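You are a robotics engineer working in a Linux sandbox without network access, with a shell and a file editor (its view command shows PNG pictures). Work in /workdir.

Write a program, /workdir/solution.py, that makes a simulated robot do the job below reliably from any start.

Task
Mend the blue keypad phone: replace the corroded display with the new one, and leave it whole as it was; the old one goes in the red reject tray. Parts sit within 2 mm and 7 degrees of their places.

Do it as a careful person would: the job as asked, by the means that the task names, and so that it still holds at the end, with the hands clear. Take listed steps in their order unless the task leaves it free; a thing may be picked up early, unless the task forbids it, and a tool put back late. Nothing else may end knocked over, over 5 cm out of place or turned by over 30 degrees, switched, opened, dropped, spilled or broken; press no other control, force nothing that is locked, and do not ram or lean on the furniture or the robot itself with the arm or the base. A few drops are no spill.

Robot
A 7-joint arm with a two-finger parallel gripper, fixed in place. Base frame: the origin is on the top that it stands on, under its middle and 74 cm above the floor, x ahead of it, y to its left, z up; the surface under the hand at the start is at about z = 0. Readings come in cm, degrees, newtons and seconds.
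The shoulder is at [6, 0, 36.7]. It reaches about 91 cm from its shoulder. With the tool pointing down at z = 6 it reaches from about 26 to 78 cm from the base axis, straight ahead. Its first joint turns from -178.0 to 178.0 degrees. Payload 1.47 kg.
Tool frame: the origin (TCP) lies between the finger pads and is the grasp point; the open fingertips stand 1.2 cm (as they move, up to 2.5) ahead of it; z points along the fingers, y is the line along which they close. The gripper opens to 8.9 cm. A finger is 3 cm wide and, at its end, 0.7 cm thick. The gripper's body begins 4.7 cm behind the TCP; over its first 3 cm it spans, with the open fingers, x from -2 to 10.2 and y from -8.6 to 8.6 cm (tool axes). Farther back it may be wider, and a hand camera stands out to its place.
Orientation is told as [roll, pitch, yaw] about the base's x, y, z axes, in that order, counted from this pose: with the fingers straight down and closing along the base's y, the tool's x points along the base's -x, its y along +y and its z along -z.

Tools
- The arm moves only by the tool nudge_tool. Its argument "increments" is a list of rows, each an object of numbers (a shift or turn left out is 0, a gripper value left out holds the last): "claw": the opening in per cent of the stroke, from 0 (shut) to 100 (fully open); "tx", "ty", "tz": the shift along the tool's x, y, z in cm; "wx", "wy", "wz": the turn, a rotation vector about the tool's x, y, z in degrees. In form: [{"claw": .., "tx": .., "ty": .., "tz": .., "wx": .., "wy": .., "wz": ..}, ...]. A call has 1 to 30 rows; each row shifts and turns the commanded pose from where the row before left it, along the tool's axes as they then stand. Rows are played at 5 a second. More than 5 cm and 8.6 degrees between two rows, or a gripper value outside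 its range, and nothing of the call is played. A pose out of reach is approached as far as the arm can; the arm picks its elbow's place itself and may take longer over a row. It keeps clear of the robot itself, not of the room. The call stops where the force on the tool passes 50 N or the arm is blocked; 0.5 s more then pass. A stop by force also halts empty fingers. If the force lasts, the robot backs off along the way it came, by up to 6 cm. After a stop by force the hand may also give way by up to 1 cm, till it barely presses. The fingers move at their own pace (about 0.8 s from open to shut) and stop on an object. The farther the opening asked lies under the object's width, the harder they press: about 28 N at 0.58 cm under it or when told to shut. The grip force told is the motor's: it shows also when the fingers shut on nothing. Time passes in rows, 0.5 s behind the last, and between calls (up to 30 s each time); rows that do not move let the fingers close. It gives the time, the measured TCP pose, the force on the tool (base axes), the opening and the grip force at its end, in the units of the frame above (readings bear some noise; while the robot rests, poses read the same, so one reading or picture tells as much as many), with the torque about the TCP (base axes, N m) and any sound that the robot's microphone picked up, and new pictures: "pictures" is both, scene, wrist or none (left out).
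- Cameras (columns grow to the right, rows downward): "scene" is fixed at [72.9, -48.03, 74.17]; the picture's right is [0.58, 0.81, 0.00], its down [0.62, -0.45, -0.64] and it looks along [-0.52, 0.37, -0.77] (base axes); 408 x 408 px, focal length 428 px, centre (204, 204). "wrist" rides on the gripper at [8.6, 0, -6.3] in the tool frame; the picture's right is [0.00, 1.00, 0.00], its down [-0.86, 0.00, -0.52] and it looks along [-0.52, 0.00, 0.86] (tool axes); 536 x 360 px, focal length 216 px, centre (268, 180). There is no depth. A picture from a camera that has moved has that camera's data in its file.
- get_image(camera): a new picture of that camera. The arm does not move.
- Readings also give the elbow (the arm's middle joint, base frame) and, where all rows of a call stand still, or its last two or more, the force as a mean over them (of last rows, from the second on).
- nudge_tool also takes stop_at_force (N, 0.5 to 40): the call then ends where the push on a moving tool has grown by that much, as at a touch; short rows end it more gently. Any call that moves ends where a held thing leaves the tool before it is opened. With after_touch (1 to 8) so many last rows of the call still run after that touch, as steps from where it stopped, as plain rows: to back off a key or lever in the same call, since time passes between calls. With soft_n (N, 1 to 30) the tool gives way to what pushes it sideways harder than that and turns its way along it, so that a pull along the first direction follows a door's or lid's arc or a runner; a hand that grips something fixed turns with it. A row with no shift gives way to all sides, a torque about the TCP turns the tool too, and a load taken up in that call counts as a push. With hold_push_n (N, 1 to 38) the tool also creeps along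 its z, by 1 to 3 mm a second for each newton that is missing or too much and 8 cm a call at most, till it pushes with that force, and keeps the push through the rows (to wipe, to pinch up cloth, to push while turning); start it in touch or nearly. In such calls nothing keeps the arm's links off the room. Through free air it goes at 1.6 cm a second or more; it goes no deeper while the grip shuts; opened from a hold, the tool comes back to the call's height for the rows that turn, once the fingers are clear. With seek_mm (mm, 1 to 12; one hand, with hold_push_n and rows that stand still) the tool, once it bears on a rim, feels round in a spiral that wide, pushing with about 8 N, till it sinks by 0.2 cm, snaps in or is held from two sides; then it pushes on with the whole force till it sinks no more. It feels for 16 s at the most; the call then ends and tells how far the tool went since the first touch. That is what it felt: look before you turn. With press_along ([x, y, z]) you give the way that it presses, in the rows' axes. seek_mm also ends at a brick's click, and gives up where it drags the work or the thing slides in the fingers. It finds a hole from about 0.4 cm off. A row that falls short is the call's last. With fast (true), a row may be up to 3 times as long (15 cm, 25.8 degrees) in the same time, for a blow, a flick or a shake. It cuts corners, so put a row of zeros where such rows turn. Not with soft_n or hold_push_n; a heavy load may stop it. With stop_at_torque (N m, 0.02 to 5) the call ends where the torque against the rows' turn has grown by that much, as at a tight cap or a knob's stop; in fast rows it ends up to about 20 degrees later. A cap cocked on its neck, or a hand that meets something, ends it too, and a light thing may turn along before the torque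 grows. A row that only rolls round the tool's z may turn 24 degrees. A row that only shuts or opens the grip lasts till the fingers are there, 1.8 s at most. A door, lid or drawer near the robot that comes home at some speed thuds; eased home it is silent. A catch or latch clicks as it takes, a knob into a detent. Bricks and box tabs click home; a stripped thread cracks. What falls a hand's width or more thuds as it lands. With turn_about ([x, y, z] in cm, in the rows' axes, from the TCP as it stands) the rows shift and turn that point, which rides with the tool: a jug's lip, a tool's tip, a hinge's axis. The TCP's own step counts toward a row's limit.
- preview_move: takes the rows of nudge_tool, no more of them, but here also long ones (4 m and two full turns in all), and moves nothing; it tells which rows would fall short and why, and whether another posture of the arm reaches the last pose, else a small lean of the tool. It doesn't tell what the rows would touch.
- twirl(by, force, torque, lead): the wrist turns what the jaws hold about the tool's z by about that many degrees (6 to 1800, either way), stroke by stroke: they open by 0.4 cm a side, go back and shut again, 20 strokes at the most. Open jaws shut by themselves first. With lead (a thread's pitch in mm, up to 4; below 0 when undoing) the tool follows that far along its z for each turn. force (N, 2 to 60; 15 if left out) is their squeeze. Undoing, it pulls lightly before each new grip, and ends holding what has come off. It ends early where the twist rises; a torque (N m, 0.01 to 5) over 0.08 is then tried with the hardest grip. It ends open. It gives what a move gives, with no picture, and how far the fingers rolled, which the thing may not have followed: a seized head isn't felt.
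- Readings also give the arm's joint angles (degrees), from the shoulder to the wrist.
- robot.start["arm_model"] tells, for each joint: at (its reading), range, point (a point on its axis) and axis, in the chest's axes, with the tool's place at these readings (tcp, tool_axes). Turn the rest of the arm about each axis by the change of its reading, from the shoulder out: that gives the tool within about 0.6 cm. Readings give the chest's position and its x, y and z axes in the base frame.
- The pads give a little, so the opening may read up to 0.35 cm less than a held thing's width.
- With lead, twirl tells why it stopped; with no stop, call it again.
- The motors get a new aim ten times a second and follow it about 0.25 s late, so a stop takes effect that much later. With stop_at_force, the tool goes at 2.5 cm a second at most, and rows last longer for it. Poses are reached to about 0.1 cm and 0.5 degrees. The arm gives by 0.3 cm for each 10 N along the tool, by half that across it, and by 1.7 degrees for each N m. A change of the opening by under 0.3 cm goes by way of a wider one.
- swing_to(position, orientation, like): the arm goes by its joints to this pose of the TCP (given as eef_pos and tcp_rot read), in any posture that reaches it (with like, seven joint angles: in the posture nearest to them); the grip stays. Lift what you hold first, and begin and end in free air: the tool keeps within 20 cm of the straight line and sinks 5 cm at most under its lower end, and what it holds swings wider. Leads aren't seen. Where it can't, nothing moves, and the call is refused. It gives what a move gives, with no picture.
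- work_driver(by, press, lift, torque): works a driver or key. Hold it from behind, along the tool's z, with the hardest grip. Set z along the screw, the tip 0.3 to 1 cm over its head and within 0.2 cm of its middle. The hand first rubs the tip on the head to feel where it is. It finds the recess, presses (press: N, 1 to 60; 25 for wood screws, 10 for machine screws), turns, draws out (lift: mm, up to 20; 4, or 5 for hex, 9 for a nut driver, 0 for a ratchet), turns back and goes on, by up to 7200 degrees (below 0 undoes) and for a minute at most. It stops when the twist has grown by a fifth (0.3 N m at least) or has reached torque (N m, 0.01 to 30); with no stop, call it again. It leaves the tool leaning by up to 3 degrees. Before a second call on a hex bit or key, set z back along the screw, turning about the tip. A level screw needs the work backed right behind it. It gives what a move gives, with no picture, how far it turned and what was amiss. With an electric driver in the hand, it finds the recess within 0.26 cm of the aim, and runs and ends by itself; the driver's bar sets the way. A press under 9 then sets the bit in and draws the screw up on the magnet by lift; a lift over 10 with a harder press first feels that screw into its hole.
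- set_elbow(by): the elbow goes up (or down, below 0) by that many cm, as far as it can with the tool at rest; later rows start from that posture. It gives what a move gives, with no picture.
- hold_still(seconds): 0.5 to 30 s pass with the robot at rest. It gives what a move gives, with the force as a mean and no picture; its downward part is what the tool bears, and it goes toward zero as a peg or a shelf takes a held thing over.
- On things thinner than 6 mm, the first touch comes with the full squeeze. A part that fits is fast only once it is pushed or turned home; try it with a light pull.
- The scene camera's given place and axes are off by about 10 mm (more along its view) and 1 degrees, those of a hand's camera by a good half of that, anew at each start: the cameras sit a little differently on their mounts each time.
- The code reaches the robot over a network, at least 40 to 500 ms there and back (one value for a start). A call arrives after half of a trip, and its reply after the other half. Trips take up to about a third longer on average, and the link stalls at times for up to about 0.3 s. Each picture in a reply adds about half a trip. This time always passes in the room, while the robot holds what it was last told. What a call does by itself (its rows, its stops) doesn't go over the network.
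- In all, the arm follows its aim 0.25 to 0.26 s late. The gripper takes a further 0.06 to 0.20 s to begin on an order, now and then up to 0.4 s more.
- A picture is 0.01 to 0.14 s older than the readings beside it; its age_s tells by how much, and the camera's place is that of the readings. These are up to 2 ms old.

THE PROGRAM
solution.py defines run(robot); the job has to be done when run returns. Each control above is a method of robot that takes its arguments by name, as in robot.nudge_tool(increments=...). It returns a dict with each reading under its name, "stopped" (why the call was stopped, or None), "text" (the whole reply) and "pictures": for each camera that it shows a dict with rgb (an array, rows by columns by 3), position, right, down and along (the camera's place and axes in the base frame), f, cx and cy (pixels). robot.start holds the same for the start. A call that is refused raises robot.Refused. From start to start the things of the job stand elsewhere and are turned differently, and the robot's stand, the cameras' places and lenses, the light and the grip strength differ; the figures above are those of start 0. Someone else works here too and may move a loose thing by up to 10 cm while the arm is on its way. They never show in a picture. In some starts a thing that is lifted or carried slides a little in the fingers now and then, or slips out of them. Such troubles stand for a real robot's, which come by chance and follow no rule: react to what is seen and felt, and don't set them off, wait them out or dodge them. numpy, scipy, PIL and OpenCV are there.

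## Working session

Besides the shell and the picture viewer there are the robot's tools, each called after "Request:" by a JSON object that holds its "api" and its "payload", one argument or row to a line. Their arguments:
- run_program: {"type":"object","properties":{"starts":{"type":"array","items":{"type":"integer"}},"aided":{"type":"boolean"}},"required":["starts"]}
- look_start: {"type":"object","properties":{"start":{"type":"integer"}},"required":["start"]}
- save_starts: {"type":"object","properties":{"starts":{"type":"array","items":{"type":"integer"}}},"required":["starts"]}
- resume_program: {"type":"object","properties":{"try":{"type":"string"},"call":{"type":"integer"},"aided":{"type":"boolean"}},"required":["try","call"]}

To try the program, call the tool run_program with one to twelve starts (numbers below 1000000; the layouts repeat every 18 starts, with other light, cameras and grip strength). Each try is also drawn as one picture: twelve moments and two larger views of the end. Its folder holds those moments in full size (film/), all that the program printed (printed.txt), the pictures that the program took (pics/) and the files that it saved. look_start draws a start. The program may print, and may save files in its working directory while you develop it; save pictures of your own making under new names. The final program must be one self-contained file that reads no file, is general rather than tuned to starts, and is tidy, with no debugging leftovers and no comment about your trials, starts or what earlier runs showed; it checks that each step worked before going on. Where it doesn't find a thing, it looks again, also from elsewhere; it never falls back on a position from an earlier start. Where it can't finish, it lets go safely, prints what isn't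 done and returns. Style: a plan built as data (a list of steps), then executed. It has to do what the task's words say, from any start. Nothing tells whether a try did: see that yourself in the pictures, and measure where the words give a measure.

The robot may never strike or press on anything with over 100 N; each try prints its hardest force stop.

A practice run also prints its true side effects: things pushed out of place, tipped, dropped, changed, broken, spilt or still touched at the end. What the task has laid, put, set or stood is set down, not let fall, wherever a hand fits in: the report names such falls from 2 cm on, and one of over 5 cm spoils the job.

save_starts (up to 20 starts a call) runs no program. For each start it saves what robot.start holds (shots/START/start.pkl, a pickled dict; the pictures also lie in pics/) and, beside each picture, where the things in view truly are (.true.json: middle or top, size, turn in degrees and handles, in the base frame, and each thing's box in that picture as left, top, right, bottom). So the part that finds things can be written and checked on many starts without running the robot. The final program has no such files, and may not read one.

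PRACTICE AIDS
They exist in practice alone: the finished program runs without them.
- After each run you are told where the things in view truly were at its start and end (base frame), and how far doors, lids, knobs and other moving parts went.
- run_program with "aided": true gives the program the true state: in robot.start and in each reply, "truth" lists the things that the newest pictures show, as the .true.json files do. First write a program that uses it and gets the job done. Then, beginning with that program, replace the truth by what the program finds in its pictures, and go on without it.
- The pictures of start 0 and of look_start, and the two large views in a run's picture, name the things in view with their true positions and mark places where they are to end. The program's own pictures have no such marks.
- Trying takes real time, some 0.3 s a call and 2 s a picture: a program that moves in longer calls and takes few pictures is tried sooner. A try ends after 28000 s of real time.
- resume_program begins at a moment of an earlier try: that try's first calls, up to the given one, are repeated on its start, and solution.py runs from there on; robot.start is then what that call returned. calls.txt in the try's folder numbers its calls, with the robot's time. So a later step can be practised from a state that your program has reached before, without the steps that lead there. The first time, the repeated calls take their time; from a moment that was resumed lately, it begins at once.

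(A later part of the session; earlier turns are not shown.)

```bash
cd /workdir && cat src/p3*.py
```

```text
# ---------------------------------------------------------------- the hand, its reach and its room

STROKE = 8.9
SHOULDER = np.array([6.0, 0.0, 36.7])
DOWN = pose(roll=180)
SINK = np.array([0, 0, -1.0])
HAND = [((-2.2, 2.2), (-4.8, 4.8), (-8, -4.7)), ((-3.2, 3.2), (-4.8, 4.8), (-14, -8)),      # palm
        ((-5.2, -2), (-1.9, 1.9), (-13.2, -7.7)), ((-1, 1), (-5.9, 5.9), (-16.2, -14)),    # fittings
        ((7, 10.6), (-1.6, 1.6), (-9.3, -5.5)), ((3, 8), (-0.7, 0.7), (-12.5, -7.7)),      # camera
        ((-4.2, 4.2), (-1.8, 1.8), (-30, -12)), ((-1.8, 1.8), (-4.2, 4.2), (-30, -12))]    # wrist
FINGER = [(1.5, 0.7, 0, 1.2), (1.5, 1.3, 1.2, 3.7), (1.2, 2.7, 3.7, 4.8), (1.2, 4.1, 4.8, 8.5)]
PLATFORM = np.array([(-13.2, 13.2), (-12.2, 21.4), (6.5, 10)])
PEDESTAL = [PLATFORM, ((-9, 9), (-9, 9), (0, 6.5)), ((0, 12), (-6, 6), (10, 45))]
Boxes = namedtuple("Boxes", "centres axes halves")


def fingertip(width):
    """How far the fingertips stand ahead of the TCP at this opening."""
    return np.interp(width, [0, 2.67, 4.01, 4.87, 5.81, 7.1, STROKE], [2.43, 2.5, 2.42, 2.33, 2.15, 1.85, 1.22])


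def fingers(width):
    tip, gap = fingertip(width), width / 2
    return [((-half, half), span(side * gap, side * (gap + thickness)), (tip - back, tip - front))
            for side in (-1, 1) for half, thickness, front, back in FINGER]


def corners(extent):
    return np.array(list(itertools.product(*extent)), float)


def boxes(frames, extents, margin=0.0):
    """The boxes that these extents make in each of the frames."""
    frames, extents = np.reshape(frames, (-1, 4, 4)), np.asarray(extents, float)
    return Boxes(place(frames, extents.mean(axis=2)).reshape(-1, 3),
                 frames[:, :3, :3].repeat(len(extents), axis=0),
                 np.tile(np.ptp(extents, axis=2) / 2 + margin, (len(frames), 1)))


def collides(frames, extents, obstacles, margin=0.0):
    """For each frame, whether a box that rides on it meets an obstacle (separating axis test)."""
    riders = boxes(frames, extents, margin)
    sizes = [np.einsum("kij,kj->ki", np.abs(group.axes), group.halves) for group in (riders, obstacles)]
    gaps = obstacles.centres - riders.centres[:, None]
    i, j = np.nonzero((np.abs(gaps) < sizes[0][:, None] + sizes[1]).all(axis=2))
    own, other = riders.axes[i].swapaxes(1, 2), obstacles.axes[j].swapaxes(1, 2)
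    axes = np.concatenate([own, other, np.cross(own[:, :, None], other[:, None]).reshape(-1, 9, 3)], axis=1)
    depth = (np.abs(axes @ riders.axes[i]) @ riders.halves[i][..., None]
             + np.abs(axes @ obstacles.axes[j]) @ obstacles.halves[j][..., None]
             - np.abs(axes @ gaps[i, j][..., None]))
    hit = np.zeros(len(riders.centres), bool)
    hit[i[(depth > -1e-9).all(axis=(1, 2))]] = True
    return hit.reshape(-1, len(extents)).any(axis=1)


def in_reach(frames):
    """Whether the arm can fold enough for each tool pose, without its elbow sticking far out behind."""
    upper_arm, forearm, hand, wrist_offset = 29.8, 35.1, 24.7, 7.6
    axis = frames[:, :3, 2]
    wrist = frames[:, :3, 3] - hand * axis - SHOULDER
    aside = wrist - axis * (wrist * axis).sum(axis=1, keepdims=True)
    wrist -= wrist_offset * aside / np.linalg.norm(aside, axis=1, keepdims=True)
    gap = np.linalg.norm(wrist, axis=1)
    bend = np.arccos(np.clip((upper_arm ** 2 + gap ** 2 - forearm ** 2) / (2 * upper_arm * gap), -1, 1))
    overhang = -upper_arm * np.cos(np.arcsin(wrist[:, 2] / gap) + bend)
    return (gap > 14.1) & (gap < 61) & (overhang < 12) & (np.abs(polar(frames)[:, 5]) < 168)


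# ---------------------------------------------------------------- ways for the hand

def polar(frames):
    """Bearing, radius and height about the first joint, two leans, and the camera's turn from outward."""
    x, y = frames[..., 0, 3] - SHOULDER[0], frames[..., 1, 3] - SHOULDER[1]
    bearing = np.degrees(np.arctan2(y, x))[..., None]
    turns = Rotation.from_matrix((twist(bearing * [0, 0, 0, 0, 0, -1]) @ frames @ DOWN)[..., :3, :3])
    return np.concatenate([bearing, np.stack([np.hypot(x, y), frames[..., 2, 3]], axis=-1),
                           turns.as_euler("XYZ", degrees=True)], axis=-1)


def from_polar(stations):
    swing = Rotation.from_rotvec(stations[..., :1] * [0, 0, 1], degrees=True)
    points = swing.apply(stations[..., [1, 0, 2]] * [1, 0, 1]) + SHOULDER * [1, 1, 0]
    turns = swing * Rotation.from_euler("XYZ", stations[..., 3:], degrees=True)
    return twist(np.concatenate([points, turns.as_rotvec(degrees=True)], axis=-1)) @ DOWN


def effort(first, second):
    """Length of the way between polar stations, with four degrees counting as a centimetre."""
    change = second - first
    arc = np.radians(change[..., 0]) * np.maximum(first[..., 1], second[..., 1])
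    turn = np.linalg.norm(change[..., 3:] + change[..., :1] * [0, 0, 1], axis=-1)
    return np.maximum(np.hypot(arc, np.hypot(change[..., 1], change[..., 2])), turn / 4)


def steps(first, second):
    """Closely spaced stations that lead from the first one to the second."""
    return np.linspace(first, second, int(1.25 * effort(first, second)) + 2)[1:]


def legs(stations):
    return [from_polar(steps(*ends)) for ends in zip(stations, stations[1:]) if effort(*ends) > 0.01]


def plain_routes(first, last, rise):
    """Routes between two stations: the direct one first, then higher and farther from the base."""
    routes = {}
    for lift, radius in itertools.product((-50, 0, rise / 2, rise), (0, 20, 23, 27, 33)):
        level = max(first[2], last[2]) + lift
        out, back = (np.r_[end[0], max(end[1], radius), max(end[2], level), end[3:]] for end in (first, last))
        for turn in ([], [np.r_[out[:3], back[3:]]], [np.r_[back[:3], out[3:]]]):
            stations = np.array([first, out, *turn, back, last])
            routes[stations.tobytes()] = stations
    return sorted(routes.values(), key=lambda route: effort(route[:-1], route[1:]).sum() + 3 * route[:, 2].max())


def winding_route(first, last, rise, is_free):
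    """A route through a narrow place, or None: trees grow at random from both ends until they meet."""
    low = np.minimum(first, last) - [20, 6, 0, 12, 12, 120]
    high = np.maximum(first, last) + [20, 8, rise, 12, 12, 120]
    trees, stride = ([[first]], [[last]]), [10, 2, 1 + rise / 4, 8, 8, 30]

    def grow(tree, aim):
        branch = tree[np.argmin(effort(np.array([branch[-1] for branch in tree]), aim))]
        stations = steps(branch[-1], aim)
        count = np.argmin([*is_free(stations), False])
        if count:
            tree.append([*branch, stations[count - 1]])
        return count > 0, count == len(stations)

    for turn in range(500):
        own, other = trees if turn % 2 else trees[::-1]
        scatter = RANDOM.normal(size=(12, 6)) * stride * RANDOM.choice((1, 1, 5))
        aims = np.clip(own[RANDOM.integers(len(own))][-1] + scatter, low, high)
        if grow(own, aims[np.argmax(is_free(aims))])[0] and grow(other, own[-1][-1])[1]:
            route, rest = [first], trees[0][-1][1:] + trees[1][-1][-2::-1]
            while rest:
                skip = max(i for i, stop in enumerate(rest) if i == 0 or is_free(steps(route[-1], stop)).all())
                route, rest = route + [rest[skip]], rest[skip + 1:]
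            return route
    return None


def line(start, goal, step):
    """Evenly spaced poses on the straight line from start to goal."""
    change = offset(start, goal)
    count = int(max(np.linalg.norm(change[:3]) / step, np.linalg.norm(change[3:]) / 4)) + 1
    return start @ twist(np.outer(np.arange(1, count + 1) / count, change))


def thinned(start, frames, step, turn):
    """As few of the frames as keep every step and turn within these limits."""
    kept = [start]
    for frame, following in zip(frames, frames[1:]):
        change = offset(kept[-1], following)
        if np.linalg.norm(change[:3]) > step or np.linalg.norm(change[3:]) > turn:
            kept.append(frame)
    return kept[1:] + [frames[-1]]


# ---------------------------------------------------------------- the robot

class Arm:
    """The robot's controls in terms of poses, with its latest readings."""

    def __init__(self, robot):
        self.robot = robot
        self.wrist, self.scene = Camera(), Camera()
        self.latches = 0
        self.read(robot.start)

    def listen(self, reply):
        """Keep count of the latches: one that takes snaps, one that lets go pops."""
        self.latches += sum(row.count("snap") - row.count("pop")
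                            for row in reply["text"].splitlines() if row.startswith("heard"))
        return reply

    def read(self, reply):
        turn = Rotation.from_euler("xyz", reply["tcp_rot"], degrees=True).as_rotvec(degrees=True)
        self.pose = twist(np.r_[reply["eef_pos"], turn]) @ pose(pitch=180)
        self.width, self.joints, self.elbow_height = reply["width"], np.array(reply["joint angles"]), reply["elbow"][2]
        self.listen(reply)

    def rows(self, frames):
        return [dict(zip(("tx", "ty", "tz", "wx", "wy", "wz"), map(float, offset(before, after))))
                for before, after in zip([self.pose, *frames], frames)]

    def play(self, rows, **options):
        """Play rows; tells whether they were stopped."""
        for first in range(0, len(rows), 30):
            reply = self.robot.nudge_tool(increments=rows[first:first + 30], **options)
            self.read(reply)
            if reply["stopped"]:
                if "left the tool" in reply["stopped"]:
                    raise Slip("the part slipped out of the fingers")
                return True
        return False

    def follow(self, frames):
        if self.play(self.rows(frames)) or distance(self.pose, frames[-1]) > 0.8:
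            raise Trouble("the hand did not get where it was sent")

    def move(self, goal, step=1.0):
        self.follow(line(self.pose, goal, step))

    def drive(self, way, step):
        """Follow the legs of a route, with a short rest at each corner so that it is not cut, and the elbow high."""
        frames = [self.pose]
        for leg in way:
            frames += thinned(frames[-1], leg, step, 7.7) + [leg[-1]]
        for first in range(1, len(frames) - 1, 7):
            self.follow(frames[first:-1][:7])
            if self.elbow_height < 52:
                self.lift_elbow()

    def can_drive(self, way):
        for coarseness in (1, 1.5, 2.5, 4):
            frames = [self.pose]
            for leg in way:
                frames += thinned(frames[-1], leg, 4 * coarseness, 15 * coarseness)
            if len(frames) <= 30:
                return "would fall short" not in self.listen(self.robot.preview_move(increments=self.rows(frames)))
        return False

    def feel(self, goal, direction, beyond, force=2.5):
        """Go to a pose and a little beyond, slowly at the end, until a touch; tells whether one came."""
        near, far = (pose(*(length * np.asarray(direction))) @ goal for length in (-0.5, beyond))
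        if (near[:3, 3] - self.pose[:3, 3]) @ direction > 0:
            frames = [*line(self.pose, near, 0.45), *line(near, far, 0.1)]
        else:
            frames = line(self.pose, far, 0.1)
        return self.play(self.rows(frames), stop_at_force=force)

    def reach_in(self, goal):
        """Go along the tool's axis to just the depth of a goal; tells whether a touch came first."""
        touched = self.feel(goal, goal[:3, 2], -0.1)
        for _ in range(4):
            gap = -float(offset(goal, self.pose)[2])
            if touched or not 0.03 < abs(gap) < 0.5:
                break
            touched = self.play([{"tz": gap / 2}] * 2, stop_at_force=2.5)
        return touched

    def shift(self, vector):
        """The row for a shift that is given in the base frame."""
        return dict(zip(("tx", "ty", "tz"), map(float, vector @ self.pose[:3, :3])))

    def sink(self, depth, force=2.5):
        """Go straight down in steps so small that the hand keeps its line; tells whether it touched."""
        return self.play([self.shift(0.1 * SINK)] * round(depth / 0.1), stop_at_force=force)

    def line_up(self, goal, held):
        """Dip to a goal for the held part from just above, until the part is right on it."""
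        self.move(raised(goal @ inverse(held), 0.3))
        touched = self.sink(0.3)
        for _ in range(6):
            miss = goal[:3, 3] - (self.pose @ held)[:3, 3]
            if touched or np.hypot(*miss[:2]) < 0.035:
                return
            touched = self.play([self.shift(miss * [0.6, 0.6, 1] - 0.3 * SINK)] + [self.shift(0.1 * SINK)] * 3,
                                stop_at_force=2.5)

    def is_wound(self):
        """Whether elbow or wrist have wandered far out of the arm's upright plane."""
        return np.abs(self.joints[[2, 4]]).max() > 40

    def lift_elbow(self):
        """Bring them nearer to it, with the tool at rest."""
        if self.is_wound():
            self.read(self.robot.set_elbow(by=15))

    def straighten(self, goal):
        """Swing them back into it, with the tool ending at a goal; tells whether the arm could."""
        bearing, *_, turn = polar(goal)
        angles = Rotation.from_matrix((goal @ pose(pitch=180))[:3, :3]).as_euler("xyz", degrees=True)
        with contextlib.suppress(self.robot.Refused):
            self.read(self.robot.swing_to(position=goal[:3, 3].tolist(), orientation=angles.tolist(),
                                          like=[float(bearing), 0, 0, 160, 0, 20, -float(turn)]))
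        return distance(self.pose, goal) < 1 and not self.is_wound()

    def set_opening(self, width, push=0.0):
        """Open or shut the fingers, after a push of that length along them."""
        self.play([{"tz": push}] * (push > 0) + [{"claw": float(np.clip(100 * width / STROKE, 0, 100))}] * 2)

    def view(self, picture):
        """A picture of the wrist camera, with the fingers and the robot's own platform left out."""
        view = View(picture, self.wrist)
        view.hide(corners(PLATFORM + [-0.8, 0.8]), 2)
        for extent in fingers(self.width):
            view.hide(place(self.pose, corners(extent)), 4)
        return view

    def look(self):
        return self.view(self.listen(self.robot.get_image(camera="wrist"))["pictures"]["wrist"])

    def look_from_afar(self):
        return View(self.listen(self.robot.get_image(camera="scene"))["pictures"]["scene"], self.scene)
```

```bash
cd /workdir && cat src/p4*.py
```

```text
# ---------------------------------------------------------------- the things and how to hold them

# A grip closes on "width" with the fingertips "tip" above the part's underside, at (x, y) in its frame.
# It closes across the part, or "endwise".  The hand may "lean" about the line of closing, or stand "skew" so that
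# the part turns as the fingers close.  With "feel" the fingertips first touch down on what is below.
Grip = namedtuple("Grip", "width tip x y endwise lean skew feel cost", defaults=(0.0, 0.0, False, 0, 0, False, 0.0))
# A grasp adds the tool's pose in the part's frame, the part's pose in the tool's once held, and the opening.
Grasp = namedtuple("Grasp", "grip frame held opening")


def long_grips(width, tips):
    return [Grip(width, tip, x, cost=abs(x) + rank) for rank, tip in enumerate(tips)
            for x in (0, -1.2, 1.2, -2.5, 2.5, -4, 4)]


BOARD_GRIPS = (long_grips(4.5, (-0.35, -0.15)) + [Grip(2.6, 0.12, -1.0, -0.6, feel=True, cost=2.5)]
               + [Grip(4.5, 0.05, lean=lean, feel=True, cost=5) for lean in (-20, 20)])
DISPLAY_GRIPS = [Grip(width, tip, x, 0, endwise, lean, skew, False,
                      endwise + abs(x) + 2 * rank + abs(skew) / 4 + (1 + abs(lean) / 15 if lean else 0))
                 for width, endwise in ((3.8, False), (4.4, True))
                 for lean in (0, *range(-50, -5, 5), *range(10, 55, 5))
                 for rank, tip in enumerate((-0.45, 0.08) if lean else (0.15, 0.3))
                 for x in (0, -0.8, 0.8, -1.5, 1.5) for skew in (0, -8, 8)]


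def grasps(grips):
    """Grasps for each grip, from either end and with a wide or narrow opening, sorted by width and opening."""
    groups = {}
    for grip, side, play in itertools.product(grips, (0, 180), (1.0, 0.5)):
        anchor = 1.5 * np.clip(grip.lean / 45, -1, 1)
        height = grip.tip + (1.5 - abs(anchor)) * np.sin(np.radians(abs(grip.lean)))
        spot = pose(yaw=90 * grip.endwise) @ pose(grip.x, grip.y, height, yaw=side)
        hand = pose(pitch=grip.lean) @ DOWN @ pose(x=-anchor, z=-fingertip(grip.width))
        grasp = Grasp(grip._replace(cost=grip.cost + 2 * (1 - play)), spot @ pose(yaw=grip.skew) @ hand,
                      inverse(spot @ hand), grip.width + play + abs(grip.skew) / 30)
        groups.setdefault((grip.width, grasp.opening), []).append(grasp)
    return groups


def fits_phone(grip):
    """Whether a part held this way can be put into the phone."""
    return not (grip.endwise or grip.lean or grip.skew or grip.feel) and abs(grip.x) < 0.3 * grip.width


class Seat:
    """A part's place in the phone, and how the hand camera saw it there from the tool pose that took it out.

    The part may latch there, or lie inside a rib of that height, on which the fingertips come to rest.
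    """

    def __init__(self, frame, latches=False, rib=-np.inf):
        self.frame, self.latches, self.rib = frame, latches, rib
        self.seen = self.tool = None


class Thing:
    """Something on the bench: its look, its latest pose, the heights at which it may lie flat, and its seat."""

    def __init__(self, name, shape, margin=0.05, grips=(), seat=None, levels=()):
        self.name, self.shape, self.margin = name, shape, margin
        self.grasps, self.seat = grasps(grips), seat
        self.levels = np.array([0, *levels, *([seat.frame[2, 3]] if seat else [])])
        self.frame = None
        self.sure = self.seated = False
        self.failed_tools, self.dead_ends = [], []

    def resting(self, frame):
        """The level pose that a measured one stands for, if the thing lies flat on something known; else None."""
        height = self.levels[np.argmin(np.abs(self.levels - frame[2, 3]))]
        return levelled(frame, height) if abs(height - frame[2, 3]) < 0.25 and tilt(frame) < 12 else None

    def solids(self):
        return self.frame @ self.shape.frame, self.shape.solids

    def corners(self):
        frame, extents = self.solids()
        return place(frame, np.concatenate([corners(extent) for extent in extents]))


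Load = namedtuple("Load", "part grasp held")
TRAY_FLOOR, STAND_TOP, BATTERY_TOP = 0.4, 1.27, 2.0
WALL = (-200, 200), (31, 60), (0, 100)  # in the frame of the phone's fixture, which is screwed to the bench
BACK = pose(z=-3.5)
CELL = 0.5
CRUISE = 2.9


class Bench:
    """Where everything is, and where there is room."""

    def __init__(self):
        window = Seat(pose(-3, 0, 2.0), rib=0.15)
        self.phone = Thing("phone", PHONE)
        self.cover = Thing("battery cover", COVER, 0.05, long_grips(5.6, (0.1, 0.4)), Seat(pose(z=3.3), True))
        self.housing = Thing("inner housing", HOUSING, 0.05, long_grips(5.4, (0.4, 0.8)), Seat(pose(z=1.9), True))
        self.board = Thing("circuit board", BOARD, 0.05, BOARD_GRIPS, Seat(pose(z=2.5)), [BATTERY_TOP])
        self.old_display = Thing("corroded display", OLD_DISPLAY, 0.05, DISPLAY_GRIPS, window, [TRAY_FLOOR])
        self.new_display = Thing("new display", NEW_DISPLAY, 0.05, DISPLAY_GRIPS, window, [STAND_TOP])
        self.stand = Thing("display stand", STAND, 0.1)
        self.tray = Thing("reject tray", TRAY, 0.3)
        self.leaflet = Thing("leaflet", LEAFLET, 1.0)
        self.things = list(vars(self).values())
        marks = np.arange(-REACH, REACH, CELL)
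        self.cells = np.dstack([*np.meshgrid(marks, marks), np.zeros((len(marks),) * 2)])
        self.table = np.zeros(self.cells.shape[:2], bool)

    def others(self, thing):
        return [other for other in self.things if other is not thing and other.frame is not None]

    def obstacles(self, skip=None, floor=0.0, margin=0.0):
        groups = [boxes(np.eye(4), PEDESTAL, max(margin, 0.3)),
                  boxes(np.eye(4), [((-200, 200), (-200, 200), (-10, floor))])]
        groups += [] if self.phone.frame is None else [boxes(self.phone.frame, [WALL])]
        groups += [boxes(*thing.solids(), max(margin, thing.margin)) for thing in self.others(skip)]
        return Boxes(*map(np.concatenate, zip(*groups)))

    def has_room(self, tools, part, *widths):
        """For each tool pose, whether the hand can be there with its fingers at these openings."""
        hand = HAND + [extent for width in widths for extent in fingers(width)]
        return in_reach(tools) & ~collides(tools, hand, self.obstacles(part))

    def passable(self, tools, width, load):
        """For each tool pose, whether hand and load pass well clear of everything, and above all loose things."""
        obstacles = self.obstacles(load and load.part, CRUISE, 0.35)
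        blocked = collides(tools, HAND + fingers(width), obstacles)
        if load:
            blocked |= collides(tools @ load.held, load.part.shape.solids, obstacles)
        return in_reach(tools) & ~blocked

    def free_grasps(self, part):
        """The grasps for which the hand has room on its way in, each with its cost."""
        for (width, opening), group in part.grasps.items():
            tools = part.frame @ np.array([grasp.frame for grasp in group])
            free = np.flatnonzero(self.has_room(tools, part, width, opening))
            for back in (3.5, 2.2, 1.0):
                free = free[self.has_room(tools[free] @ pose(z=-back), part, opening)] if len(free) else free
            if len(free):
                bulk = HAND + [extent for extent in fingers(opening) if extent[2][1] < 0]
                tight = sum(1.0 * collides(tools[free], bulk, self.obstacles(part), gap) for gap in (0.3, 0.6, 1.0))
                costs = tight + np.abs(polar(tools[free])[:, 5]) / 60
                for failed in part.failed_tools:
                    costs += 2 * ((tools[free, :3, :3] * failed[:3, :3]).sum(axis=(1, 2)) > 2.8)
                yield from ((group[index].grip.cost + cost, group[index]) for index, cost in zip(free, costs))

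    def ways(self, start, goal, width, load=None):
        """Free ways from start to goal, low ones first.  A hand that starts in a tight spot may work out of it."""
        first, last = polar(start), polar(goal)

        def is_free(stations):
            free = self.passable(from_polar(stations), width, load)
            return free | ((effort(first, stations) < 3) & (np.cumsum(free) == 0) & tight_start & free.any())

        tight_start, tight_goal = ~self.passable(np.array([start, goal]), width, load)
        for rise in () if tight_goal else (1.0, 4.0, 12.0) if load else (12.0,):
            plain = (route for route in plain_routes(first, last, rise)
                     if is_free(np.concatenate([steps(*ends) for ends in zip(route, route[1:])])).all())
            yield from map(legs, itertools.islice(plain, 0, 7, 3))
            route = winding_route(first, last, rise, is_free)
            if route:
                yield legs(route)

    def over(self, tool, load, way_in=SINK):
        """The nearest pose back along the way in at which the load can be carried, or None."""
        tools = twist(np.outer(np.arange(1.0, 5, 0.1), [*-way_in, 0, 0, 0])) @ tool
        free = np.flatnonzero(self.passable(tools, load.grasp.grip.width, load))
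        return tools[free[1]] if len(free) > 1 else None

    def chart(self, view):
        """Note where a view shows bare table top."""
        pixels = view.project(self.cells.reshape(-1, 3)).reshape(*self.table.shape, 2)
        steep = np.linalg.norm(self.cells - view.frame[:3, 3], axis=2) < 2.5 * view.frame[2, 3]
        self.table |= steep & (sample(view.evidence("table", 1.0), pixels) > 0.3)

    def room(self, part, frames, taken=()):
        """How far the part, lying in each of these poses, would be from other things and the table's edge."""
        free = cv2.morphologyEx(self.table.astype(np.uint8), cv2.MORPH_CLOSE, np.ones((3, 3)))
        for outline in [thing.corners() for thing in self.others(part)] + list(taken):
            cv2.fillConvexPoly(free, cv2.convexHull(np.round((outline[:, :2] + REACH) / CELL).astype(np.int32)), 0)
        gaps = CELL * cv2.distanceTransform(free, cv2.DIST_L2, 5)
        return sample(gaps, (place(frames, part.shape.edges[::2])[..., :2] + REACH) / CELL + 0.5).min(axis=1)

    def parking(self, part, taken=()):
        """Free places on the table for a part, the best first: near, roomy and in line with the phone."""
        marks = np.arange(-42, 42, 1.5)
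        spots = np.array(list(itertools.product(marks, marks, [0], [0], [0], (0, -35, 35, -70, 70, 90, 180))))
        frames = self.phone.frame @ twist(spots)
        room = self.room(part, frames, taken)
        detour = np.linalg.norm(frames[:, :2, 3] - part.frame[:2, 3], axis=1) + np.hypot(*spots[:, :2].T)
        bearing, radius = polar(frames @ DOWN).T[:2]
        swing, wanted = np.abs(bearing - polar(self.phone.frame @ DOWN)[0]), 1.7 + np.ptp(part.shape.edges[:, 0]) / 7
        cost = (detour / 2 + 5 * np.maximum(0, wanted - room) + np.abs(spots[:, 5]) / 5
                + np.maximum(0, 26 - radius) + np.maximum(0, swing - 35) / 3)
        for dead_end in part.dead_ends:
            cost += 15 * (np.linalg.norm(frames[:, :2, 3] - dead_end[:2, 3], axis=1) < 8)
        usable = np.flatnonzero((room > 1.5) & (radius > 22))
        return frames[usable[np.argsort(cost[usable])][:1500]]


# ---------------------------------------------------------------- where parts are to go

class Target:
    """A place for a part: the poses that will do, and a test whether the part is there."""
    base = None
    exact = False

    def __init__(self, bench, part):
        self.bench, self.part = bench, part

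    def approaches(self, goals, load):
        """Goals at which the hand has room, no two alike, each with the tool pose to carry the load to."""
        bench, grasp = self.bench, load.grasp
        tools = raised(goals @ inverse(grasp.held), 0.1 if self.exact else 0.6)
        goals = goals[bench.has_room(tools, self.part, grasp.grip.width, grasp.opening)
                      & bench.has_room(tools @ BACK, self.part, grasp.opening)
                      & (self.exact | (np.abs(polar(tools)[:, 5]) < 120))]
        while len(goals):
            goal = goals[0]
            over = bench.over(goal @ inverse(load.held), load)
            if over is not None:
                yield goal, over
            apart = np.linalg.norm(goals[:, :3, 3] - goal[:3, 3], axis=1)
            goals = goals[(apart > 0.9) | (goals[:, :3, 0] @ goal[:3, 0] < 0.9)]


class OnTable(Target):
    def goals(self):
        """Places with a straight way back to the phone first.  The cover leaves the nearest one to the housing."""
        bench, taken = self.bench, []
        if self.part is bench.cover and bench.housing.seated:
            taken = [place(spot, HOUSING.edges) for spot in bench.parking(bench.housing)[:1]]
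        goals = bench.parking(self.part, taken)
        if self.part.seat.tool is None or not len(goals):
            return goals
        return goals[np.argsort(~self.lead_home(goals), kind="stable")]

    def lead_home(self, goals):
        """For each goal, whether the part can be held there as it is in its seat, and be brought straight over that."""
        bench, part, seat = self.bench, self.part, self.part.seat
        load, width = Load(part, None, inverse(seat.tool) @ seat.seen), np.ptp(part.shape.edges[:, 1]) + 1
        tools = goals @ inverse(load.held)
        there, home = polar(raised(tools, seat.seen[2, 3] + 1.5)), polar(raised(seat.tool, 1.5))
        easy = bench.has_room(tools, part, width) & (np.abs(there[:, 5]) < max(60, abs(home[5]) + 10))
        for share in np.linspace(0, 0.9, 10):
            if easy.any():
                easy[easy] = bench.passable(from_polar(there[easy] * (1 - share) + home * share), width, load)
        return easy

    def reached(self):
        frame = self.part.frame
        return frame[2, 3] < 0.25 and tilt(frame) < 3 and self.bench.room(self.part, frame[None])[0] > 1.0


class OnBattery(Target):
    """The thin board rests on the battery, where the fingers can get below its edges again."""
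    REST = pose(1.8, 0, BATTERY_TOP)

    def __init__(self, bench, part):
        super().__init__(bench, part)
        self.base = bench.housing

    def goals(self):
        return np.array([self.base.frame @ self.REST @ pose(yaw=yaw) for yaw in (0, 180)])

    def reached(self):
        x, y, z = offset(self.base.frame @ self.REST, self.part.frame)[:3]
        return abs(x) < 1.5 and abs(y) < 1.0 and abs(z) < 0.3 and tilt(self.part.frame) < 3


class InTray(Target):
    def __init__(self, bench, part):
        super().__init__(bench, part)
        self.base = bench.tray

    def inside(self, frames, margin):
        outline = place(inverse(self.base.frame) @ frames, self.part.shape.edges)
        return (np.abs(outline) < [5.7 - margin, 4.2 - margin, 1.6]).all(axis=(-2, -1))

    def goals(self):
        """Poses near the tray's middle first.  Tipped onto one end, the part can go where the hand must lean."""
        spots = np.array(list(itertools.product(np.arange(-3, 3.1, 0.75), np.arange(-1.5, 1.6, 0.75), [0],
                                                [0], [0], range(0, 360, 30))))
        tips = np.array([0, -10, 10, -20, 20, -30, 30])
        rests = np.array([pose(z=TRAY_FLOOR + 2.2 * np.sin(np.radians(abs(tip))), pitch=tip) for tip in tips])
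        level = self.base.frame @ twist(spots)
        turn = np.degrees(np.arccos(np.clip(level[:, :3, 0] @ self.part.frame[:3, 0], -1, 1)))
        cost = (np.hypot(*spots[:, :2].T) + turn / 60)[:, None] + np.abs(tips) / 8
        usable = self.inside(level, 0.7)
        return (level[usable, None] @ rests).reshape(-1, 4, 4)[np.argsort(cost[usable].ravel())]

    def reached(self):
        return self.inside(self.part.frame, -0.3) and self.part.frame[2, 3] > TRAY_FLOOR / 2


class InPhone(Target):
    exact = True

    def goals(self):
        return (self.bench.phone.frame @ self.part.seat.frame)[None]

    def miss(self, frame):
        """By how much a pose is off the seat: sideways and upward at the worst point, and upward on average."""
        edges = self.part.shape.edges
        shift = place(inverse(self.part.seat.seen) @ frame, edges) - edges
        return np.linalg.norm(shift[:, :2], axis=1).max(), shift[:, 2].max(), shift[:, 2].mean()

    def reached(self):
        return self.part.seated
```

```bash
cd /workdir && cat src/p5*.py
```

```text
# ---------------------------------------------------------------- the job

PLAIN, SEEN, GLIMPSED = 0.68, 0.62, 0.4
# How far a thing may be from where it is believed to be: three shifts and three turns.
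FLAT = (0.5, 0.5, 0.01, 0.1, 0.1, 3)
LEVEL = (0.8, 0.8, 0.05, 0.3, 0.3, 6)
BETWEEN = (0.2, 0.1, 0.01, 0.1, 0.1, 1)
SLID = (0.6, 0.1, 0.4, 1.5, 8, 1.5)
NEARBY = (0.3, 0.3, 0.15, 1.5, 1.5, 2.5)
ANYHOW = (0.6, 0.6, 0.6, 8, 8, 6)


class Mender:
    """Finds, takes and puts the parts, and checks each time that it has worked."""

    def __init__(self, robot):
        self.arm, self.bench = Arm(robot), Bench()
        self.first_pose = self.arm.pose
        self.first_view = self.overview = self.arm.view(robot.start["pictures"]["wrist"])
        self.scene_view = View(robot.start["pictures"]["scene"], self.arm.scene)
        self.load = None

    # ---- getting about

    def way_to(self, goal, width, onward=()):
        """A free route to a pose that the arm can follow, together with the legs onward from it, or None."""
        ways = self.bench.ways(self.arm.pose, goal, width, self.load)
        return next((way for way in itertools.islice(ways, 4) if self.arm.can_drive([*way, *onward])), None)

    def drive(self, way):
        self.arm.drive(way, 2.5 if self.load else 4.4)
        self.check_load()

    def travel(self, goal):
        """Go to a pose by a free route; tells whether there was one."""
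        way = self.way_to(goal, self.arm.width)
        if way is not None:
            self.drive(way)
        return way is not None

    def regroup(self, bearing):
        """Take the empty hand up into free air, at this bearing if it can get there, and straighten the arm."""
        self.arm.lift_elbow()
        now = polar(self.arm.pose)
        for station in ([bearing, 31, 32, 0, 0, 0], [now[0], 31, 32, 0, 0, now[5]], now + [0, 3, 16, 0, 0, 0]):
            if self.travel(from_polar(np.array(station))):
                return self.arm.straighten(self.arm.pose)

    def unwind(self):
        if self.arm.is_wound() and not self.load:
            self.regroup(polar(self.arm.pose)[0])

    def check_load(self):
        if self.load and self.arm.width < self.load.grasp.grip.width - 0.4:
            raise Slip("the part is no longer between the fingers")

    # ---- looking

    def look(self, hide_load=True):
        view = self.arm.look()
        if self.bench.leaflet.frame is not None:
            view.hide(self.bench.leaflet.corners(), 2)
        if self.load and hide_load:
            view.hide(place(self.arm.pose @ self.load.held, self.load.part.shape.edges), 6)
        return view

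    def look_at(self, point, height, apart_from=None):
        """A view of a point from the nearest pose that shows it and its surroundings, or None."""
        height, marks = 7 if self.load else height, np.arange(-12, 12.1, 2)
        spots = np.array(list(itertools.product(point[0] + marks, point[1] + marks, [height],
                                                [0], [0], range(0, 360, 30))))
        tools = twist(spots) @ DOWN
        eyes = tools @ inverse(self.first_pose) @ self.first_view.frame
        around = point + np.array([(x, y, 0) for x in (-4, 0, 4) for y in (-4, 0, 4)])
        pixels = self.first_view.project(around, eye=eyes)
        hidden = 1 - self.first_view.shows(pixels.reshape(-1, 2)).reshape(len(tools), -1).mean(axis=1)
        cost = (np.linalg.norm(eyes[:, :3, 3] - point, axis=1) + 20 * hidden + np.abs(polar(tools)[:, 5]) / 30
                + np.linalg.norm(pixels[:, 4] - self.first_view.centre, axis=1) / 40
                + 2 * np.maximum(0, 24 - polar(tools)[:, 1]))
        usable = self.bench.passable(tools, STROKE, self.load) & (hidden < 0.5)
        if apart_from is not None:
            usable &= np.linalg.norm(eyes[:, :3, 3] - apart_from.frame[:3, 3], axis=1) > 8
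        rays = twist(np.c_[np.linspace(point, eyes[usable, :3, 3], 12)[3:].reshape(-1, 3),
                           np.zeros((9 * usable.sum(), 3))])
        usable[usable] = ~collides(rays, [((-1, 1),) * 3], self.bench.obstacles()).reshape(9, -1)[1:].any(axis=0)
        self.unwind()
        for tool in tools[usable][np.argsort(cost[usable])][:40:5]:
            if self.travel(tool):
                if not self.load:
                    self.arm.set_opening(STROKE)
                view = self.look()
                self.bench.chart(view)
                return view
        return None

    def confirm(self, thing, view):
        """Whether a view shows a thing about where it is believed to be; corrects its pose if so."""
        frame, score = track(thing.shape, thing.frame, [view], NEARBY if thing.seat else LEVEL)
        thing.sure = score > SEEN
        if thing.sure:
            self.note(thing, frame, [view])
        return thing.sure

    def note(self, thing, frame, views):
        """Take a measured pose as the thing's own, made exact in height where it lies flat."""
        bench, flat = self.bench, thing.resting(frame)
        if flat is not None:
            frame = levelled(polish(thing.shape, flat, views, flat, np.array(FLAT)), flat[2, 3])
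        if thing.frame is not None and distance(thing.frame, frame) > 0.8:
            thing.failed_tools.clear()
        thing.frame, thing.sure = frame, True
        if thing is bench.new_display and frame[2, 3] == STAND_TOP:
            bench.stand.frame = levelled(frame)

    def close_up(self, part, expected):
        """Pose of a part between the fingers.  Its expected height and tilt stand unless it has plainly slid."""
        view = self.look(hide_load=False)
        frame, score = track(part.shape, expected, [view], BETWEEN)
        slid, slid_score = track(part.shape, frame, [view], SLID)
        if slid_score > score + 0.025 and np.abs(offset(expected, slid)[2:5] / [0.17, 2, 2.5]).max() > 1:
            frame, score = slid, slid_score
        if score < SEEN:
            raise Trouble(f"the {part.name} cannot be made out between the fingers")
        return frame

    def likely_spots(self, thing, heights):
        """Points to look at for a thing, and from how high: its last place, hints from afar, then all around."""
        if thing.frame is not None:
            yield thing.frame[:3, 3], 10
        afar = self.arm.look_from_afar()
        if self.bench.leaflet.frame is not None:
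            afar.hide(self.bench.leaflet.corners(), 2)
        for view in (afar, self.overview):
            for frame, score in search(thing.shape, view, heights, LEVEL, 2)[:1]:
                if score > GLIMPSED:
                    yield frame[:3, 3], 10
        for spot in ((0, 0), (17, 3), (-20, 0), (0, -12), (-20, -12), (17, -12), (20, 14), (-35, 0), (30, 0)):
            yield place(self.bench.phone.frame, np.array([[*spot, 0]]))[0], 18

    def find(self, thing):
        """Search for a thing until two close views agree on its pose."""
        heights, spread = ((0, 0.6, 1.3, 2.0, 2.7, 3.5), ANYHOW) if thing.seat else ((0,), LEVEL)
        for point, height in self.likely_spots(thing, heights):
            for _ in range(3):
                first = self.look_at(point, height)
                found = search(thing.shape, first, heights, spread) if first else []
                if not found or found[0][1] < GLIMPSED:
                    break
                moved = np.linalg.norm(found[0][0][:2, 3] - point[:2])
                point, was_close, height = found[0][0][:3, 3], height == 10 and moved < 4, 10
                if was_close:
                    second = self.look_at(point, height, first)
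                    views = [first, second] if second else [first]
                    found += search(thing.shape, second, heights, spread, 2) if second else []
                    frame, score = max((track(thing.shape, frame, views, spread) for frame, _ in found),
                                       key=lambda fit: fit[1])
                    if score > SEEN:
                        return self.note(thing, track(thing.shape, frame, views, np.multiply(spread, 0.5))[0], views)
                    break
        raise Lost(f"the {thing.name} was not found")

    # ---- the first look round

    def rise_over(self, point):
        """Go above a point, higher than anything on the bench, with the arm straight and the camera outward."""
        arm, start, goal = self.arm, polar(self.arm.pose), polar(pose(*point) @ DOWN)
        over = np.r_[goal[0], max(goal[1], 31), 32, 0, 0, 0]
        self.drive(legs([start, np.r_[start[0], max(start[1], 31), max(start[2], 32), start[3:]]]))
        if not (arm.is_wound() and arm.straighten(from_polar(over))):
            up = polar(arm.pose)
            self.drive(legs([up, np.r_[over[:2], up[2:]], over]))

    def scan_from(self, point):
        """Look around from high above a point for the phone and the leaflet."""
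        bench, arm = self.bench, self.arm
        self.rise_over(point)
        overhead = arm.pose
        for turn in (0, 70, -70):
            arm.move(overhead @ pose(yaw=turn), 4)
            view = arm.look()
            for thing in (bench.phone, bench.leaflet):
                found = search(thing.shape, view, [0], LEVEL, 4) if thing.frame is None else []
                if found and found[0][1] > PLAIN:
                    thing.frame = levelled(found[0][0])
                    if thing is bench.phone:
                        self.overview = view
                        view.learn_table(thing.frame)
                        self.scene_view.learn_table(thing.frame)
            if bench.phone.frame is not None and bench.leaflet.frame is not None:
                return

    def find_phone(self):
        """Look for the phone where the first pictures hint at it, then in the middle of the scene."""
        hints = [hint for view in (self.first_view, self.scene_view) for hint in search(PHONE, view, [0], LEVEL, 2)]
        points = [frame[:3, 3] for frame, score in sorted(hints, key=lambda hint: -hint[1])[:1] if score > SEEN]
        for point in points + [self.scene_view.lift(self.scene_view.centre[None], 0)[0]]:
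            self.scan_from(point)
            if self.bench.phone.frame is not None:
                return
        raise Lost("the phone was not found")

    def survey(self):
        """Measure the phone closely, the camera's own error with it, and chart the free table around it."""
        bench, views = self.bench, [self.overview]
        self.unwind()
        bearing, radius = polar(bench.phone.frame @ DOWN)[:2]
        for aside, out, height, turn in ((0, 5, 19, 0), (-2, 2, 11, 90), (0, 2, 9, 0), (2, 2, 11, -90)):
            station = np.array([bearing + np.degrees(aside / radius), max(radius, 22) + out, height, 0, 0, turn])
            if self.travel(from_polar(station)):
                views.append(self.arm.look())
        phone = calibrate(views, bench.phone.frame)
        if len(views) < 3 or quality(PHONE, phone, views) < SEEN:
            raise Trouble("the phone could not be measured")
        bench.phone.frame = max((phone, phone @ pose(yaw=180)),
                                key=lambda frame: quality(COVER, frame @ bench.cover.seat.frame, views[1:]))
        for part in (bench.cover, bench.housing, bench.board, bench.old_display):
            part.frame = bench.phone.frame @ part.seat.frame
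            part.sure = part.seated = True
        if bench.leaflet.frame is not None:
            bench.leaflet.frame = levelled(track(LEAFLET, bench.leaflet.frame, views, LEVEL)[0])
        for view in views:
            bench.chart(view)
            if bench.leaflet.frame is not None:
                view.hide(bench.leaflet.corners(), 2)

    def locate(self, name):
        self.find(getattr(self.bench, name))

    # ---- taking

    def options(self, part, target):
        """Grasps that might do, best first, each with the place to bring the part to: the target or a halfway stop."""
        options, halfway = [], self.resting_place(part)
        for cost, grasp in self.bench.free_grasps(part):
            tool = self.bench.phone.frame @ part.seat.frame @ grasp.frame
            if part.seated:
                cost += 10 * (abs(polar(tool)[5]) > 110) + 20 * (not fits_phone(grasp.grip))
            if not target.exact or (fits_phone(grasp.grip) and tool[:3, 0] @ part.seat.tool[:3, 0] > 0):
                options.append((cost, grasp, target))
            if type(halfway) is not type(target):
                options.append((cost + 7, grasp, halfway))
        return [option[1:] for option in sorted(options, key=lambda option: option[0])]

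    def choose(self, part, target):
        """The best grasp and stop with which the part can be taken and brought on, and the way to it; or None."""
        bench, arm, goals, tries = self.bench, self.arm, {}, 0
        for grasp, stop in self.options(part, target):
            tool, load = part.frame @ grasp.frame, Load(part, grasp, grasp.held)
            clear = bench.over(tool, load, tool[:3, 2])
            if clear is None or not bench.passable((tool @ BACK)[None], grasp.opening, None)[0]:
                continue
            if stop not in goals:
                goals[stop] = stop.goals()
            places = list(itertools.islice(stop.approaches(goals[stop], load), 4))
            if not places:
                continue
            if abs(arm.width - grasp.opening) > 0.3:
                arm.set_opening(grasp.opening)
            there_and_back = [tool[None], clear[None]]
            way = self.way_to(tool @ BACK, grasp.opening, there_and_back)
            for goal, over in places if way is not None else ():
                carry = next(bench.ways(clear, over, grasp.grip.width, load), None)
                if carry is not None and arm.can_drive([*way, clear[None], *carry, (goal @ inverse(grasp.held))[None]]):
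                    return grasp, way, stop
            tries += 1
            if tries == 30:
                break
        return None

    def take(self, part, grasp, way):
        """Go to the part, look at it once more, grip it and lift it."""
        arm, grip, expected = self.arm, grasp.grip, part.frame
        part.failed_tools.append(expected @ grasp.frame)
        arm.set_opening(grasp.opening)
        self.drive(way)
        if not self.confirm(part, self.look()) or distance(part.frame, expected) > 0.8:
            raise Trouble(f"the {part.name} is not where it was")
        tool, part.sure = part.frame @ grasp.frame, False
        arm.move(tool @ pose(z=-2.0))
        touched = arm.feel(tool, tool[:3, 2], 0.4) if grip.feel else arm.reach_in(tool)
        miss = offset(tool, arm.pose)
        if miss[2] < (-0.3 if touched else min(-0.3, 1.3 * grip.tip)):
            raise Trouble(f"the fingers did not get down beside the {part.name}")
        if part.seat.seen is None:
            part.seat.seen, part.seat.tool = self.close_up(part, part.frame), tool
        part.seated = False
        arm.set_opening(grip.width - 0.6)
        if abs(arm.width - grip.width) > 0.35:
            arm.set_opening(grasp.opening)
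            raise Trouble(f"the fingers did not close on the {part.name}")
        self.load = Load(part, grasp, pose(x=-miss[0], z=-miss[2]) @ grasp.held)
        part.failed_tools.clear()
        clear = self.bench.over(arm.pose, self.load, tool[:3, 2])
        arm.move(arm.pose @ pose(z=-1.0), 0.12)
        self.check_load()
        if clear is not None:
            arm.move(clear, 0.5)

    # ---- putting

    def carry(self, target):
        """Bring the load over the best free goal of the target; gives that goal."""
        self.load.part.frame = self.arm.pose @ self.load.held
        for goal, over in itertools.islice(target.approaches(target.goals(), self.load), 6):
            if self.travel(over):
                return goal
        raise Trouble(f"there is no way to carry the {self.load.part.name} to its place")

    def put(self, target):
        """Set the load down at the target, where things may have been moved meanwhile, and let go of it."""
        bench, part = self.bench, self.load.part
        for _ in range(3):
            goal = self.carry(target)
            if target.base is bench.tray:
                before = bench.tray.frame
                if not self.confirm(bench.tray, self.look()):
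                    self.find(bench.tray)
                if distance(before, bench.tray.frame) > 0.5:
                    continue
            tool = goal @ inverse(self.load.held)
            touched = self.arm.feel(tool, SINK, 0.6)
            self.check_load()
            if touched and self.arm.pose[2, 3] < tool[2, 3] + 0.7:
                self.release()
                self.arm.move(self.arm.pose @ BACK, 0.7)
                self.confirm(part, self.look())
                return
            self.arm.move(raised(tool, CRUISE + 0.2))
            for thing in [target.base] if target.base else [bench.tray, bench.new_display]:
                if thing is not part:
                    self.find(thing)
        raise Trouble(f"the {part.name} could not be set down")

    def release(self, push=0.0):
        part, grasp, held = self.load
        part.frame, self.load = self.arm.pose @ held, None
        self.arm.set_opening(grasp.opening, push)

    def fit(self, target):
        """Put the load into its seat in the phone, and check that it lies there as it did, and has latched."""
        arm, part = self.arm, self.load.part
        wanted = arm.latches + part.seat.latches
        self.carry(target)
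        self.insert(target)
        if part.seat.latches and arm.latches < wanted:
            arm.sink(0.7, 12)
        self.release(0.15 * part.seat.latches)
        part.frame = self.close_up(part, part.seat.seen)
        aside, above, _ = target.miss(part.frame)
        arm.move(arm.pose @ BACK, 0.7)
        self.confirm(part, self.look())
        if not part.seat.latches:
            part.seated = aside < 0.13 and above < 0.11
        elif aside < 0.25 and above < 0.6:
            part.seated = arm.latches >= wanted or self.press_home(part, wanted)
        if not part.seated:
            raise Trouble(f"the {part.name} does not lie in its seat")

    def insert(self, target):
        """Lower the load into its seat, at the aim and then at spots around it, until it goes all the way."""
        arm, (part, grasp, _) = self.arm, self.load
        clear, play = (1.0, 0.35) if part.seat.latches else (0.5, 0.07)
        for scatter in np.linspace(0, 0.06, 9):
            held = inverse(arm.pose) @ self.close_up(part, arm.pose @ self.load.held)
            self.load = Load(part, grasp, held)
            goal = part.seat.seen @ pose(*RANDOM.uniform(-scatter, scatter, 2))
            tool = raised(goal @ inverse(held), 0.15)
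            if not self.bench.has_room(tool[None], part, grasp.grip.width, grasp.opening)[0]:
                raise Trouble(f"the {part.name} has slid too far in the fingers")
            arm.line_up(raised(goal, clear), held)
            arm.sink(clear + 0.4)
            self.check_load()
            above_rib = arm.pose[2, 3] - fingertip(grasp.grip.width) - goal[2, 3] - part.seat.rib
            if min(target.miss(arm.pose @ held)[2], above_rib) < play:
                return
            arm.move(raised(arm.pose, clear + 0.2), 0.15)
        raise Trouble(f"the {part.name} does not go into its seat")

    def press_home(self, part, wanted):
        """Press a part down with the shut fingertips; tells whether the wanted count of latches is then reached."""
        arm, top = self.arm, part.shape.solids[:, 2, 1].max()
        tool = min((part.seat.seen @ pose(z=top + fingertip(0), yaw=side) @ DOWN for side in (0, 180)),
                   key=lambda tool: abs(polar(tool)[5]))
        if self.travel(raised(tool, 2.0)):
            arm.set_opening(0)
            for force in (20, 32):
                if arm.latches < wanted:
                    arm.feel(tool, SINK, 1.6, force)
            arm.move(raised(tool, 2.0))
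        return arm.latches >= wanted

    # ---- mishaps

    def resting_place(self, part):
        return (OnBattery if part is self.bench.board else OnTable)(self.bench, part)

    def lay_down(self):
        """Lower the load where it is until it rests on something, and let go."""
        self.arm.feel(raised(self.arm.pose, -(self.arm.pose @ self.load.held)[2, 3]), SINK, 0.3)
        self.release()

    def back_off(self):
        """Draw the empty hand back along its axis until it is clear of everything."""
        tools = self.arm.pose @ twist(np.outer(np.arange(0, 4.1, 0.5), [0, 0, -1, 0, 0, 0]))
        self.arm.move(tools[np.argmax([*self.bench.passable(tools[:-1], self.arm.width, None), True])], 0.7)

    def recover(self, trouble):
        """After a mishap, end with empty fingers above the bench."""
        if self.load:
            part = self.load.part
            try:
                if not isinstance(trouble, Slip):
                    return self.put(self.resting_place(part))
            except Slip:
                pass
            except Trouble:
                with contextlib.suppress(Trouble):
                    if self.load:
                        self.lay_down()
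            if self.load:
                self.release()
            part.frame, part.sure = levelled(part.frame), False
        for _ in range(2):
            with contextlib.suppress(Trouble):
                return self.back_off()

    # ---- the steps

    def transfer(self, name, destination):
        """Bring a part to its destination, by way of a halfway stop where one grasp will not do for both ends."""
        part = getattr(self.bench, name)
        target = destination(self.bench, part)
        for _ in range(4):
            if not (part.sure or part.seated):
                self.find(part)
            if target.reached():
                return
            self.unwind()
            choice = self.choose(part, target)
            if choice is None:
                self.regroup(polar(part.frame @ DOWN)[0])
                choice = self.choose(part, target)
            if choice is None:
                part.sure = False
                raise Trouble(f"there is no way to take hold of the {part.name}")
            grasp, way, stop = choice
            if stop is not target:
                part.dead_ends.append(part.frame)
            self.take(part, grasp, way)
            (self.fit if stop.exact else self.put)(stop)
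        raise Trouble(f"the {part.name} has not come to its place")

    def stand_clear(self):
        """Lift the open hand well above the work."""
        station = polar(self.arm.pose)
        self.arm.set_opening(STROKE)
        self.travel(from_polar(np.r_[station[0], max(station[1], 28), max(station[2], 18), 0, 0, 0]))

    def perform(self, step):
        """Do a step, and try it again whatever slips or shifts on the way."""
        vain_searches = 0
        for tries_left in reversed(range(step.tries)):
            try:
                return step.action(self, *step.arguments)
            except (Trouble, self.arm.robot.Refused) as trouble:
                self.recover(trouble)
                vain_searches += isinstance(trouble, Lost)
                if not tries_left or vain_searches == 3:
                    raise
                print(f"Trying again: {trouble}.")


Step = namedtuple("Step", "title tries action arguments", defaults=((),))
PLAN = [
    Step("find the phone", 2, Mender.find_phone),
    Step("measure the phone and the room around it", 2, Mender.survey),
    Step("find the new display", 3, Mender.locate, ("new_display",)),
    Step("find the reject tray", 3, Mender.locate, ("tray",)),
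    Step("take off the battery cover", 12, Mender.transfer, ("cover", OnTable)),
    Step("take out the inner housing with the battery", 12, Mender.transfer, ("housing", OnTable)),
    Step("lift out the circuit board", 12, Mender.transfer, ("board", OnBattery)),
    Step("put the corroded display in the reject tray", 12, Mender.transfer, ("old_display", InTray)),
    Step("seat the new display", 16, Mender.transfer, ("new_display", InPhone)),
    Step("put the circuit board back on its pins", 12, Mender.transfer, ("board", InPhone)),
    Step("snap the inner housing back", 12, Mender.transfer, ("housing", InPhone)),
    Step("snap the battery cover back", 12, Mender.transfer, ("cover", InPhone)),
    Step("move the hand clear", 2, Mender.stand_clear),
]


def run(robot):
    mender = Mender(robot)
    for index, step in enumerate(PLAN):
        try:
            mender.perform(step)
        except (Trouble, robot.Refused) as trouble:
            print(f"Stopped: {trouble}.")
            print("Not done:", "; ".join(later.title for later in PLAN[index:]) + ".")
            return
        print(f"Done: {step.title}.")
```

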